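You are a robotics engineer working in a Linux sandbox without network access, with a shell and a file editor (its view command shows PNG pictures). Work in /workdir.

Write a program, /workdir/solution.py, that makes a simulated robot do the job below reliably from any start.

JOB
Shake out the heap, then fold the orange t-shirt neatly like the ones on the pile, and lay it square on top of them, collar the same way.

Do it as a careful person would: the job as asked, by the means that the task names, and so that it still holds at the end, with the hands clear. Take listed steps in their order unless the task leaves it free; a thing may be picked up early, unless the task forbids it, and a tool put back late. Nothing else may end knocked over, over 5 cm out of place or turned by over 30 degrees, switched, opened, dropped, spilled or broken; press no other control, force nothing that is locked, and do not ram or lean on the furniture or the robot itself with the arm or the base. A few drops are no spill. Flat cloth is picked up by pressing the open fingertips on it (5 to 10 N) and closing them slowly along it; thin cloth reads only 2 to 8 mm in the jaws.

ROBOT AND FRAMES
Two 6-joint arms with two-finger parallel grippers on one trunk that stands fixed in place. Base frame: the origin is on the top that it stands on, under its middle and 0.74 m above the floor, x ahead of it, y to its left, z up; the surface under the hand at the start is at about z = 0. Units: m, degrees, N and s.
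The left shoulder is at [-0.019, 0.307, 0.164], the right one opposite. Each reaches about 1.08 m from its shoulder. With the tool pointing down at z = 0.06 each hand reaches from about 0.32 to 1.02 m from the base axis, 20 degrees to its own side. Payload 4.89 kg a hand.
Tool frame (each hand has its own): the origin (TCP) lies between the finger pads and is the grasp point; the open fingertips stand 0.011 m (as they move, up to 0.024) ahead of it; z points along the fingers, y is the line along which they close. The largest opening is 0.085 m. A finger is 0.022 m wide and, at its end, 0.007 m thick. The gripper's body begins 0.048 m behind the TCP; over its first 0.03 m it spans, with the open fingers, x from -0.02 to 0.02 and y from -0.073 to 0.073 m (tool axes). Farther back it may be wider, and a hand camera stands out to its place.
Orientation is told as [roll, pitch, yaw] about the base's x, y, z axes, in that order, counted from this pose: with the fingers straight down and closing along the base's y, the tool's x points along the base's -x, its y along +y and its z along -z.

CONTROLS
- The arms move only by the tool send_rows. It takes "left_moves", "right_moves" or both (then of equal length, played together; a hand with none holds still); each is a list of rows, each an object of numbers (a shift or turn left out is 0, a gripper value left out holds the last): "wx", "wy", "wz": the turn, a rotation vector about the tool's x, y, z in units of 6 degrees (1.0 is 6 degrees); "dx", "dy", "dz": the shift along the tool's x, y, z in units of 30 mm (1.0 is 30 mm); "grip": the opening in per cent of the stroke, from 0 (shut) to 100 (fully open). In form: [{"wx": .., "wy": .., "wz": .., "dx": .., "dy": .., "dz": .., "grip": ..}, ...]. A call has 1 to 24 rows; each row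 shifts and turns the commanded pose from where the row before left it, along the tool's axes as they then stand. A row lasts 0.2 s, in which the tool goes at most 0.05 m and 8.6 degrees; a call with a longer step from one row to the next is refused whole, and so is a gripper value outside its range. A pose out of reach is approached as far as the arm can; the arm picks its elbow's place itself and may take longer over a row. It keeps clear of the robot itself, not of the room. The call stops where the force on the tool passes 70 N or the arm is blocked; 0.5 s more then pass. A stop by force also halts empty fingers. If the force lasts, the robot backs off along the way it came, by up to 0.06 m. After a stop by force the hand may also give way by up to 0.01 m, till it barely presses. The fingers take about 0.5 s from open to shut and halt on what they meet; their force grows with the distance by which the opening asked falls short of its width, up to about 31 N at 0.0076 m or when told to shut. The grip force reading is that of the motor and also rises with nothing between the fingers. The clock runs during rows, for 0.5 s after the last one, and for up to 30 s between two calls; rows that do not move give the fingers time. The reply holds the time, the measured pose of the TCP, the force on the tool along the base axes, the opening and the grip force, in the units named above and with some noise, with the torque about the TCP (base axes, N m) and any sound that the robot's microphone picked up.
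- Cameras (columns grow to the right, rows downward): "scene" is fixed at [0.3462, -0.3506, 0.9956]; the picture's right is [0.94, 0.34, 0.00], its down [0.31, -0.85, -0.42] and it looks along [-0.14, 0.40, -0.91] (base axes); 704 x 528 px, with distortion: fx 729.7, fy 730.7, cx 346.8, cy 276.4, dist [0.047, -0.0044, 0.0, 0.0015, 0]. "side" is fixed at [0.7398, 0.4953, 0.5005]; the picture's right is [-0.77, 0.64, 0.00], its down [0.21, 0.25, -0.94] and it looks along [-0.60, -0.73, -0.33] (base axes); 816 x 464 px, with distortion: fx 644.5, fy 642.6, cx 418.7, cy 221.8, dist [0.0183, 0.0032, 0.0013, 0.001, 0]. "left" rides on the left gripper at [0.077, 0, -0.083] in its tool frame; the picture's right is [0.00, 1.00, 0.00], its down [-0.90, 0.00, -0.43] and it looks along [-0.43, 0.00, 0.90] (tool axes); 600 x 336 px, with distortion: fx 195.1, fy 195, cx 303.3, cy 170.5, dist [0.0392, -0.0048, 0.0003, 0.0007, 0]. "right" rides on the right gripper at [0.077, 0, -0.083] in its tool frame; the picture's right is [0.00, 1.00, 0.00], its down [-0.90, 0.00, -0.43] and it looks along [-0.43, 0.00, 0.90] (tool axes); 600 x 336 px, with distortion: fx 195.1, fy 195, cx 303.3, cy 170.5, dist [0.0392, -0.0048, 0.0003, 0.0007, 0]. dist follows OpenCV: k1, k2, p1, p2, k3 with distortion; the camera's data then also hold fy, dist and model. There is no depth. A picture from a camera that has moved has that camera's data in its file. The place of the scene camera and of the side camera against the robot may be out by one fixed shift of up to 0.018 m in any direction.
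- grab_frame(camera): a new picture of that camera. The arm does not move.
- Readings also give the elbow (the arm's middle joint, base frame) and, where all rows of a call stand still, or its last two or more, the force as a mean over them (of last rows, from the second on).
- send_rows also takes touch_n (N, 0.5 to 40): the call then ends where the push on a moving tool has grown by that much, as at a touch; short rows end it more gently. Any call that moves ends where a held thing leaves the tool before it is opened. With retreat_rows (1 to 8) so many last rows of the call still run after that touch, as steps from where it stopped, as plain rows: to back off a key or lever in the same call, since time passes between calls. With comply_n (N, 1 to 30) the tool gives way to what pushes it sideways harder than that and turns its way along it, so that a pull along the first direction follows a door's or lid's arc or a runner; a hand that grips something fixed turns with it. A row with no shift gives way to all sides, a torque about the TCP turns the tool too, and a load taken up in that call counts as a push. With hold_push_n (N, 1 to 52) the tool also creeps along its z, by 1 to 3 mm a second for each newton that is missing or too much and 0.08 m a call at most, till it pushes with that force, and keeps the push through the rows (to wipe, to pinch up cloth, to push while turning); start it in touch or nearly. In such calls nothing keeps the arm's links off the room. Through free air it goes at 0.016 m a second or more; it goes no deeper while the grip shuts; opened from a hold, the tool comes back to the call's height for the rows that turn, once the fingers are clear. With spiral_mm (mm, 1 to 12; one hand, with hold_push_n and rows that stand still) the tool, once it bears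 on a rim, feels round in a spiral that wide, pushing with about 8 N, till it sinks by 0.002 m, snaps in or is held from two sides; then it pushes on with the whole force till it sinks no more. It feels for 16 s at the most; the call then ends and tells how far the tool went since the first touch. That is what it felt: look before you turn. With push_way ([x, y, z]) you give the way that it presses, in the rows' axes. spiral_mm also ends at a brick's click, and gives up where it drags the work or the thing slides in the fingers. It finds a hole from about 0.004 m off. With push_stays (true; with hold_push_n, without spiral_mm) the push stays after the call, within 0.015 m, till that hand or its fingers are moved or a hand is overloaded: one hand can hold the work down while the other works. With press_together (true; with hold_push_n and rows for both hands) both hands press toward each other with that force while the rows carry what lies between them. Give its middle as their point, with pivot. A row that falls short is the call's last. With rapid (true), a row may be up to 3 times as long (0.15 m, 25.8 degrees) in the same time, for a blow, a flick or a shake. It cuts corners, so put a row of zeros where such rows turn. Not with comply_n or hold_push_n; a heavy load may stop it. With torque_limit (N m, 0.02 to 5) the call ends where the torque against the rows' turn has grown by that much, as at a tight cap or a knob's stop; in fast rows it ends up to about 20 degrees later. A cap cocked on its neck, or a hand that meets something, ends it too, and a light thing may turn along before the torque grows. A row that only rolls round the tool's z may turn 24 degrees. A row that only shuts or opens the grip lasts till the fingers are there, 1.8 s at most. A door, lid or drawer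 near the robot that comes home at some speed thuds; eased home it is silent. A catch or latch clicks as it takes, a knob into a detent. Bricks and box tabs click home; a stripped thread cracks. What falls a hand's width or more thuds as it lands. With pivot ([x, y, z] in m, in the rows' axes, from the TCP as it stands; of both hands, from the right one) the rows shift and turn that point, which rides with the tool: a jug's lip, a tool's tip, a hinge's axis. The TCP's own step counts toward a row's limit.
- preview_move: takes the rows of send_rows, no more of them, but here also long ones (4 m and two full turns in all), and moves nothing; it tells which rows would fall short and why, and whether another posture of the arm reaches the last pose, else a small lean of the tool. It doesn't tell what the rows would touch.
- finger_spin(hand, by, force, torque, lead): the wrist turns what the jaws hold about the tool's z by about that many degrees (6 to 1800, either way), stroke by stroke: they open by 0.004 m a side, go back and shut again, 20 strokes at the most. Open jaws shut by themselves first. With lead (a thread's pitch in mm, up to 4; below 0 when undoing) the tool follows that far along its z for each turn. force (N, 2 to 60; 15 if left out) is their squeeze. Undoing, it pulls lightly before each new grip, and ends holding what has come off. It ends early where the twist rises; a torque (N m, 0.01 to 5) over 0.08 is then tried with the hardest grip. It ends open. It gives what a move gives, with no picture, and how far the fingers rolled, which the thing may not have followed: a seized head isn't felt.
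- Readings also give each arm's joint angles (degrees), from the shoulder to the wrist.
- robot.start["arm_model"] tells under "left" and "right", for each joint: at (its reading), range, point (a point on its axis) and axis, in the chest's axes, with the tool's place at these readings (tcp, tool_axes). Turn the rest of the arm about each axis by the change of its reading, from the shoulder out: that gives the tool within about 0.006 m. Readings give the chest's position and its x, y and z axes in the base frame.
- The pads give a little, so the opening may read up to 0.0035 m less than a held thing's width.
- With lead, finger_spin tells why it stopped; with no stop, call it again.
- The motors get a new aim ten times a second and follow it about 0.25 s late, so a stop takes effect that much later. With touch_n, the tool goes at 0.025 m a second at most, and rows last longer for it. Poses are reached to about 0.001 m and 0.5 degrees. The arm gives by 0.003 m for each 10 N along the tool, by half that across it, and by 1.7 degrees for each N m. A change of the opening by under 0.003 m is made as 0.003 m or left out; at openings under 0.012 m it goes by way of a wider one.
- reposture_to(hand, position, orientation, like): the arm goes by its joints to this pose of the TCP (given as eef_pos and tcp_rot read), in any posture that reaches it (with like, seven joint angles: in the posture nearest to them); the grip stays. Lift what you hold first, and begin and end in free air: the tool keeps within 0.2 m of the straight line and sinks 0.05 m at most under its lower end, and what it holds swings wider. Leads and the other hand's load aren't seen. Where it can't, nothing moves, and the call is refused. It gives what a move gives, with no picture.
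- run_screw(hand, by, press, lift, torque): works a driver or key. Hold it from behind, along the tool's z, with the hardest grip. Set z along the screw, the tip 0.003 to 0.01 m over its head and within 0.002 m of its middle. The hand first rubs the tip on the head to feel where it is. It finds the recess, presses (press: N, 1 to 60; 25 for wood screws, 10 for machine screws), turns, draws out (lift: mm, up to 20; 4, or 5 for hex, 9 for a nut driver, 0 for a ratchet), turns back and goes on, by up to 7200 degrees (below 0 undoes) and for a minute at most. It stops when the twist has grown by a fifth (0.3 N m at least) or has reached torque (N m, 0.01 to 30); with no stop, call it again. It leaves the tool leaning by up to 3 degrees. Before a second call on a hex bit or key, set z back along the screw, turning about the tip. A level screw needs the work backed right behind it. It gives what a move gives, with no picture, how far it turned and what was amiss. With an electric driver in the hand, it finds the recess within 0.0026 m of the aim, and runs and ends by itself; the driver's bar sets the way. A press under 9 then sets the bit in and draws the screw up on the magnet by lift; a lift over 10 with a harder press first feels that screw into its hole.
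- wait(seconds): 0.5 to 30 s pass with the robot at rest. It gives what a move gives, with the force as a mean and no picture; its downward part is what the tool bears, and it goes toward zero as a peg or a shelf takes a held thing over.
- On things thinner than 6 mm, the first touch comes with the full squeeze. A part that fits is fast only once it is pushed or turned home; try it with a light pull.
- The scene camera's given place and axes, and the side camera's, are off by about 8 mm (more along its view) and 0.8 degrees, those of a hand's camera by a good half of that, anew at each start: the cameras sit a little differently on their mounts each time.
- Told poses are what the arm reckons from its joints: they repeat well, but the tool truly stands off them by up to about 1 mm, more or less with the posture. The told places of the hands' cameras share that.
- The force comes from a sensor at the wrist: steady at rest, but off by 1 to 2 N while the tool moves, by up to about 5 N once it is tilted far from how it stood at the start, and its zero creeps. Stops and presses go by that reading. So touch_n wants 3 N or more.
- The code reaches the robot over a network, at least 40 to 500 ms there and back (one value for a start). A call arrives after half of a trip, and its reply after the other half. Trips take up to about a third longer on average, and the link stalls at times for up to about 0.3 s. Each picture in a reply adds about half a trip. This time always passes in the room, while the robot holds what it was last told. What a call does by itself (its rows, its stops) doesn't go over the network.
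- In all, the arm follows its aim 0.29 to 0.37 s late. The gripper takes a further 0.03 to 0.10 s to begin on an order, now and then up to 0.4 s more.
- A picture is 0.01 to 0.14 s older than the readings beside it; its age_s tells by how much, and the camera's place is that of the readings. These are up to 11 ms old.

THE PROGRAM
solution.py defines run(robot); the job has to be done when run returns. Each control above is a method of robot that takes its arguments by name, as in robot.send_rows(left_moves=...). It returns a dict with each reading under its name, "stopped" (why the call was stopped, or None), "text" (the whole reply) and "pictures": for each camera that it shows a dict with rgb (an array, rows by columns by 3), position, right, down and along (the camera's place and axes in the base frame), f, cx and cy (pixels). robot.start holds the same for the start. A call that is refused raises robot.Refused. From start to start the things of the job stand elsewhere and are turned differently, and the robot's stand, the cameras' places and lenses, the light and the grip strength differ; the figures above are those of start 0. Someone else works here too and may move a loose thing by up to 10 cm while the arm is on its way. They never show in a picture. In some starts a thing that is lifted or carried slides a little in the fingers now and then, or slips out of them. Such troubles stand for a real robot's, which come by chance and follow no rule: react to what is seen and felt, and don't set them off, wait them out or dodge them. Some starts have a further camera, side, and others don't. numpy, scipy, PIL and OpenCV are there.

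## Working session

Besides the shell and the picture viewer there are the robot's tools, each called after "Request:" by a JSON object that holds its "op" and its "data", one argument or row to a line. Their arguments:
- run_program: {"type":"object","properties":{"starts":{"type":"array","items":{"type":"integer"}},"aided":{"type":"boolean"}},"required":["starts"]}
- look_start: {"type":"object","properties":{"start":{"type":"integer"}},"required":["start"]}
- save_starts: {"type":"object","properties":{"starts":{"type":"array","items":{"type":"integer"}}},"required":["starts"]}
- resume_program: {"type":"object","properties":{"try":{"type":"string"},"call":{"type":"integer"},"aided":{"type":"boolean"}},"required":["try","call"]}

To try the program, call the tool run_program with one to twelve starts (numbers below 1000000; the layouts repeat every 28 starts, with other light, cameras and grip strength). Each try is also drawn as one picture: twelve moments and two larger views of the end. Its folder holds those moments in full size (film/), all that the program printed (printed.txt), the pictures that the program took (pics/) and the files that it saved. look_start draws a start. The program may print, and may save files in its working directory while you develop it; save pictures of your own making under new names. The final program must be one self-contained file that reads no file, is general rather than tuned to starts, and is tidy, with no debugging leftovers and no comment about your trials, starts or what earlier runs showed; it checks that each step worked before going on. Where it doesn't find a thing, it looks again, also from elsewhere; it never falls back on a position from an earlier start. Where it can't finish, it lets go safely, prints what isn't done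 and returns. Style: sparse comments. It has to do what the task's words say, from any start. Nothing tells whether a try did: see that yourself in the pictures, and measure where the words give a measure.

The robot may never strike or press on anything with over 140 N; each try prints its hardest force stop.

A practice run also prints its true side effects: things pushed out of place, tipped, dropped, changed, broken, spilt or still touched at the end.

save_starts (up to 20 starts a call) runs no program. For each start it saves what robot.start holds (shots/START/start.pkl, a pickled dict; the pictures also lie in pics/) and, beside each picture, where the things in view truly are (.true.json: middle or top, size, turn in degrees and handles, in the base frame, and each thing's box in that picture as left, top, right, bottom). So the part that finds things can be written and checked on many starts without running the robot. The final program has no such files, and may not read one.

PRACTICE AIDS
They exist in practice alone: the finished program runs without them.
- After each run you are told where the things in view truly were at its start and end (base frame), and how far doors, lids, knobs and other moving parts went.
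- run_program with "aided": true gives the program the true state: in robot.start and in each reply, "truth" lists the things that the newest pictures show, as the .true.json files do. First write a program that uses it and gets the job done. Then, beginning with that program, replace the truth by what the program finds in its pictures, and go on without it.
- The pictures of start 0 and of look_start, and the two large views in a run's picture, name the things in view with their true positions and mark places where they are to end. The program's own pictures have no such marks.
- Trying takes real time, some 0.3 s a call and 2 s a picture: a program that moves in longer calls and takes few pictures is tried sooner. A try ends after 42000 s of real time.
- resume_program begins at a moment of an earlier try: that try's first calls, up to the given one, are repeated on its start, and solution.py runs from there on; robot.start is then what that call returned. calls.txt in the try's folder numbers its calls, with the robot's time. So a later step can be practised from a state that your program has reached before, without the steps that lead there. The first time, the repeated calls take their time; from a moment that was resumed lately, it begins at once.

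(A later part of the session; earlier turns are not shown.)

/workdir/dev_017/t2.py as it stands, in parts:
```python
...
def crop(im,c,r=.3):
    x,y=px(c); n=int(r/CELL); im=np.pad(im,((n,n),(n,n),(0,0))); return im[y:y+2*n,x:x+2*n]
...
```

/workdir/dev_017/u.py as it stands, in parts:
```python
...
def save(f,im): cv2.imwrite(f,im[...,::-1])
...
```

Request:
{"op": "run_program", "data": {
  "starts": [2052,2053,2054,2055,2056,2057,2058,2059,2070,2074,2076,2078]
}}

```text
start 2052: the program ran to its end; ended at 207 s after 73 calls; force stops 0; side effects: none; picture: runs/022_start2052/film.png
truly, at the start (base frame, m): orange t-shirt middle [0.22, -0.123, 0.044], its own corners (two of the hem, then the upper outer ends) [[0.28, -0.051, 0.004], [0.225, -0.144, 0.002], [0.188, 0.022, 0.012], [0.311, -0.116, 0.001]], the middle of its top edge [0.12, -0.178, 0.005], 12% lying open; folded orange t-shirt middle [0.588, -0.411, 0.029], turned -42.0 degrees; folded orange t-shirt middle [0.586, -0.403, 0.009], turned -44.0 degrees
truly, at the end (base frame, m): orange t-shirt middle [0.574, -0.431, 0.05], its own corners (two of the hem, then the upper outer ends) [[0.649, -0.311, 0.041], [0.685, -0.361, 0.041], [0.564, -0.379, 0.04], [0.641, -0.427, 0.051]], the middle of its top edge [0.686, -0.289, 0.041], 29% lying open; folded orange t-shirt middle [0.588, -0.411, 0.029], turned -42.0 degrees; folded orange t-shirt middle [0.586, -0.403, 0.009], turned -44.0 degrees

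start 2053: the program ran to its end; ended at 220 s after 72 calls; force stops 0; side effects: none; picture: runs/022_start2053/film.png
truly, at the start (base frame, m): orange t-shirt middle [0.22, -0.123, 0.044], its own corners (two of the hem, then the upper outer ends) [[0.28, -0.051, 0.004], [0.225, -0.144, 0.002], [0.188, 0.022, 0.012], [0.311, -0.116, 0.001]], the middle of its top edge [0.12, -0.178, 0.005], 12% lying open; folded orange t-shirt middle [0.601, -0.354, 0.029], turned -48.0 degrees; folded orange t-shirt middle [0.606, -0.351, 0.009], turned -51.0 degrees
truly, at the end (base frame, m): orange t-shirt middle [0.588, -0.368, 0.05], its own corners (two of the hem, then the upper outer ends) [[0.674, -0.239, 0.042], [0.707, -0.308, 0.041], [0.601, -0.3, 0.04], [0.642, -0.384, 0.048]], the middle of its top edge [0.723, -0.24, 0.041], 30% lying open; folded orange t-shirt middle [0.601, -0.354, 0.029], turned -48.0 degrees; folded orange t-shirt middle [0.606, -0.351, 0.009], turned -51.0 degrees

start 2054: the program ran to its end; ended at 273 s after 90 calls; force stops 0; side effects: none; picture: runs/022_start2054/film.png
truly, at the start (base frame, m): orange t-shirt middle [0.22, -0.052, 0.044], its own corners (two of the hem, then the upper outer ends) [[0.28, 0.02, 0.004], [0.225, -0.073, 0.002], [0.188, 0.093, 0.012], [0.311, -0.046, 0.001]], the middle of its top edge [0.12, -0.108, 0.005], 12% lying open; folded orange t-shirt middle [0.55, -0.34, 0.029], turned -47.0 degrees; folded orange t-shirt middle [0.552, -0.336, 0.009], turned -49.0 degrees
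truly, at the end (base frame, m): orange t-shirt middle [0.528, -0.357, 0.05], its own corners (two of the hem, then the upper outer ends) [[0.58, -0.241, 0.048], [0.651, -0.311, 0.042], [0.521, -0.289, 0.04], [0.584, -0.334, 0.056]], the middle of its top edge [0.68, -0.243, 0.041], 31% lying open; folded orange t-shirt middle [0.55, -0.34, 0.029], turned -47.0 degrees; folded orange t-shirt middle [0.552, -0.336, 0.009], turned -49.0 degrees

start 2055: the program ran to its end; ended at 206 s after 73 calls; force stops 0; side effects: none; picture: runs/022_start2055/film.png
truly, at the start (base frame, m): orange t-shirt middle [0.22, -0.123, 0.044], its own corners (two of the hem, then the upper outer ends) [[0.28, -0.051, 0.004], [0.225, -0.144, 0.002], [0.188, 0.022, 0.012], [0.311, -0.116, 0.001]], the middle of its top edge [0.12, -0.178, 0.005], 12% lying open; folded orange t-shirt middle [0.558, -0.395, 0.029], turned -44.0 degrees; folded orange t-shirt middle [0.559, -0.388, 0.009], turned -47.0 degrees
truly, at the end (base frame, m): orange t-shirt middle [0.543, -0.413, 0.05], its own corners (two of the hem, then the upper outer ends) [[0.616, -0.263, 0.041], [0.643, -0.335, 0.041], [0.55, -0.342, 0.04], [0.589, -0.43, 0.056]], the middle of its top edge [0.664, -0.279, 0.043], 29% lying open; folded orange t-shirt middle [0.558, -0.395, 0.029], turned -44.0 degrees; folded orange t-shirt middle [0.559, -0.388, 0.009], turned -47.0 degrees

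start 2056: the program ran to its end; ended at 216 s after 72 calls; force stops 0; side effects: none; picture: runs/022_start2056/film.png
truly, at the start (base frame, m): orange t-shirt middle [0.22, -0.123, 0.044], its own corners (two of the hem, then the upper outer ends) [[0.28, -0.051, 0.004], [0.225, -0.144, 0.002], [0.188, 0.022, 0.012], [0.311, -0.116, 0.001]], the middle of its top edge [0.12, -0.178, 0.005], 12% lying open; folded orange t-shirt middle [0.548, -0.371, 0.029], turned -23.0 degrees; folded orange t-shirt middle [0.548, -0.373, 0.009], turned -25.0 degrees
truly, at the end (base frame, m): orange t-shirt middle [0.537, -0.391, 0.049], its own corners (two of the hem, then the upper outer ends) [[0.554, -0.243, 0.05], [0.612, -0.291, 0.041], [0.509, -0.328, 0.04], [0.6, -0.364, 0.05]], the middle of its top edge [0.606, -0.221, 0.041], 30% lying open; folded orange t-shirt middle [0.548, -0.371, 0.029], turned -23.0 degrees; folded orange t-shirt middle [0.548, -0.373, 0.009], turned -25.0 degrees

start 2057: the program ran to its end; ended at 218 s after 72 calls; force stops 0; side effects: none; picture: runs/022_start2057/film.png
truly, at the start (base frame, m): orange t-shirt middle [0.22, -0.123, 0.044], its own corners (two of the hem, then the upper outer ends) [[0.28, -0.051, 0.004], [0.225, -0.144, 0.002], [0.188, 0.022, 0.012], [0.311, -0.116, 0.001]], the middle of its top edge [0.12, -0.178, 0.005], 12% lying open; folded orange t-shirt middle [0.559, -0.296, 0.029], turned -36.0 degrees; folded orange t-shirt middle [0.552, -0.285, 0.009], turned -39.0 degrees
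truly, at the end (base frame, m): orange t-shirt middle [0.544, -0.314, 0.05], its own corners (two of the hem, then the upper outer ends) [[0.604, -0.178, 0.041], [0.644, -0.23, 0.041], [0.539, -0.252, 0.04], [0.603, -0.293, 0.059]], the middle of its top edge [0.652, -0.169, 0.041], 30% lying open; folded orange t-shirt middle [0.559, -0.296, 0.029], turned -36.0 degrees; folded orange t-shirt middle [0.552, -0.285, 0.009], turned -39.0 degrees

start 2058: the program ran to its end; ended at 214 s after 73 calls; force stops 0; side effects: none; picture: runs/022_start2058/film.png
truly, at the start (base frame, m): orange t-shirt middle [0.22, -0.123, 0.044], its own corners (two of the hem, then the upper outer ends) [[0.28, -0.051, 0.004], [0.225, -0.144, 0.002], [0.188, 0.022, 0.012], [0.311, -0.116, 0.001]], the middle of its top edge [0.12, -0.178, 0.005], 12% lying open; folded orange t-shirt middle [0.576, -0.345, 0.029], turned -35.0 degrees; folded orange t-shirt middle [0.569, -0.335, 0.009], turned -38.0 degrees
truly, at the end (base frame, m): orange t-shirt middle [0.56, -0.365, 0.05], its own corners (two of the hem, then the upper outer ends) [[0.619, -0.23, 0.042], [0.646, -0.282, 0.041], [0.54, -0.306, 0.04], [0.623, -0.33, 0.048]], the middle of its top edge [0.663, -0.214, 0.041], 30% lying open; folded orange t-shirt middle [0.576, -0.345, 0.029], turned -35.0 degrees; folded orange t-shirt middle [0.569, -0.335, 0.009], turned -38.0 degrees

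start 2059: the program ran to its end; ended at 244 s after 83 calls; force stops 0; side effects: none; picture: runs/022_start2059/film.png
truly, at the start (base frame, m): orange t-shirt middle [0.22, -0.052, 0.044], its own corners (two of the hem, then the upper outer ends) [[0.28, 0.02, 0.004], [0.225, -0.073, 0.002], [0.188, 0.093, 0.012], [0.311, -0.046, 0.001]], the middle of its top edge [0.12, -0.108, 0.005], 12% lying open; folded orange t-shirt middle [0.573, -0.236, 0.029], turned -52.0 degrees; folded orange t-shirt middle [0.576, -0.233, 0.009], turned -55.0 degrees
truly, at the end (base frame, m): orange t-shirt middle [0.556, -0.249, 0.05], its own corners (two of the hem, then the upper outer ends) [[0.657, -0.14, 0.041], [0.674, -0.197, 0.041], [0.537, -0.196, 0.04], [0.635, -0.234, 0.055]], the middle of its top edge [0.707, -0.141, 0.041], 30% lying open; folded orange t-shirt middle [0.573, -0.236, 0.029], turned -52.0 degrees; folded orange t-shirt middle [0.576, -0.233, 0.009], turned -55.0 degrees

start 2070: the program ran to its end; ended at 256 s after 86 calls; force stops 0; side effects: none; picture: runs/022_start2070/film.png
truly, at the start (base frame, m): orange t-shirt middle [0.22, -0.052, 0.044], its own corners (two of the hem, then the upper outer ends) [[0.28, 0.02, 0.004], [0.225, -0.073, 0.002], [0.188, 0.093, 0.012], [0.311, -0.046, 0.001]], the middle of its top edge [0.12, -0.108, 0.005], 12% lying open; folded orange t-shirt middle [0.578, -0.254, 0.029], turned -33.0 degrees; folded orange t-shirt middle [0.572, -0.246, 0.009], turned -35.0 degrees
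truly, at the end (base frame, m): orange t-shirt middle [0.563, -0.275, 0.051], its own corners (two of the hem, then the upper outer ends) [[0.62, -0.134, 0.042], [0.665, -0.195, 0.041], [0.53, -0.24, 0.04], [0.611, -0.216, 0.041]], the middle of its top edge [0.664, -0.131, 0.041], 29% lying open; folded orange t-shirt middle [0.578, -0.254, 0.029], turned -33.0 degrees; folded orange t-shirt middle [0.572, -0.246, 0.009], turned -35.0 degrees

start 2074: the program ran to its end; ended at 252 s after 85 calls; force stops 0; side effects: none; picture: runs/022_start2074/film.png
truly, at the start (base frame, m): orange t-shirt middle [0.22, -0.052, 0.044], its own corners (two of the hem, then the upper outer ends) [[0.28, 0.02, 0.004], [0.225, -0.073, 0.002], [0.188, 0.093, 0.012], [0.311, -0.046, 0.001]], the middle of its top edge [0.12, -0.108, 0.005], 12% lying open; folded orange t-shirt middle [0.589, -0.248, 0.029], turned -30.0 degrees; folded orange t-shirt middle [0.585, -0.243, 0.009], turned -32.0 degrees
truly, at the end (base frame, m): orange t-shirt middle [0.574, -0.27, 0.05], its own corners (two of the hem, then the upper outer ends) [[0.607, -0.104, 0.043], [0.652, -0.182, 0.041], [0.552, -0.216, 0.04], [0.64, -0.236, 0.052]], the middle of its top edge [0.668, -0.117, 0.041], 30% lying open; folded orange t-shirt middle [0.589, -0.248, 0.029], turned -30.0 degrees; folded orange t-shirt middle [0.585, -0.243, 0.009], turned -32.0 degrees

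start 2076: the program ran to its end; ended at 204 s after 72 calls; force stops 0; side effects: none; picture: runs/022_start2076/film.png
truly, at the start (base frame, m): orange t-shirt middle [0.194, 0.149, 0.044], its own corners (two of the hem, then the upper outer ends) [[0.122, 0.21, 0.004], [0.215, 0.155, 0.002], [0.048, 0.117, 0.012], [0.187, 0.24, 0.001]], the middle of its top edge [0.249, 0.049, 0.005], 12% lying open; folded orange t-shirt middle [0.441, 0.491, 0.029], turned 67.0 degrees; folded orange t-shirt middle [0.442, 0.491, 0.009], turned 64.0 degrees
truly, at the end (base frame, m): orange t-shirt middle [0.46, 0.479, 0.05], its own corners (two of the hem, then the upper outer ends) [[0.305, 0.513, 0.051], [0.353, 0.534, 0.041], [0.404, 0.427, 0.04], [0.41, 0.534, 0.056]], the middle of its top edge [0.303, 0.546, 0.046], 27% lying open; folded orange t-shirt middle [0.441, 0.491, 0.029], turned 67.0 degrees

start 2078: the program ran to its end; ended at 1245 s after 475 calls; force stops 0; side effects: none; picture: runs/022_start2078/film.png
truly, at the start (base frame, m): orange t-shirt middle [0.22, -0.123, 0.044], its own corners (two of the hem, then the upper outer ends) [[0.28, -0.051, 0.004], [0.225, -0.144, 0.002], [0.188, 0.022, 0.012], [0.311, -0.116, 0.001]], the middle of its top edge [0.12, -0.178, 0.005], 12% lying open; folded orange t-shirt middle [0.549, -0.305, 0.029], turned -55.0 degrees; folded orange t-shirt middle [0.55, -0.301, 0.009], turned -57.0 degrees
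truly, at the end (base frame, m): orange t-shirt middle [0.312, -0.023, 0.041], its own corners (two of the hem, then the upper outer ends) [[0.324, 0.08, 0.002], [0.358, -0.011, 0.112], [0.378, -0.063, 0.013], [0.224, -0.061, 0.001]], the middle of its top edge [0.342, -0.165, 0.01], 14% lying open; folded orange t-shirt middle [0.549, -0.306, 0.029], turned -55.0 degrees; folded orange t-shirt middle [0.55, -0.301, 0.009], turned -57.0 degrees
Starting over: row 1 steps farther than a row can; nothing moved
Starting over: the shirt did not open out
Starting over: the shirt did not open out
Starting over: the shirt did not open out
Starting over: the shirt did not open out
Starting over: the shirt did not open out
Starting over: the shirt did not open out
Starting over: the shirt did not open out
Starting over: the shirt did not open out
Starting over: the shirt does not lie with its print up
Starting over: the shirt did not open out
Starting over: the shirt did not open out
Starting over: the shirt did not open out
Starting over: the shirt did not open out
Not done: the shirt is neither shaken out, folded nor on the pile (the shirt did not open out).
```

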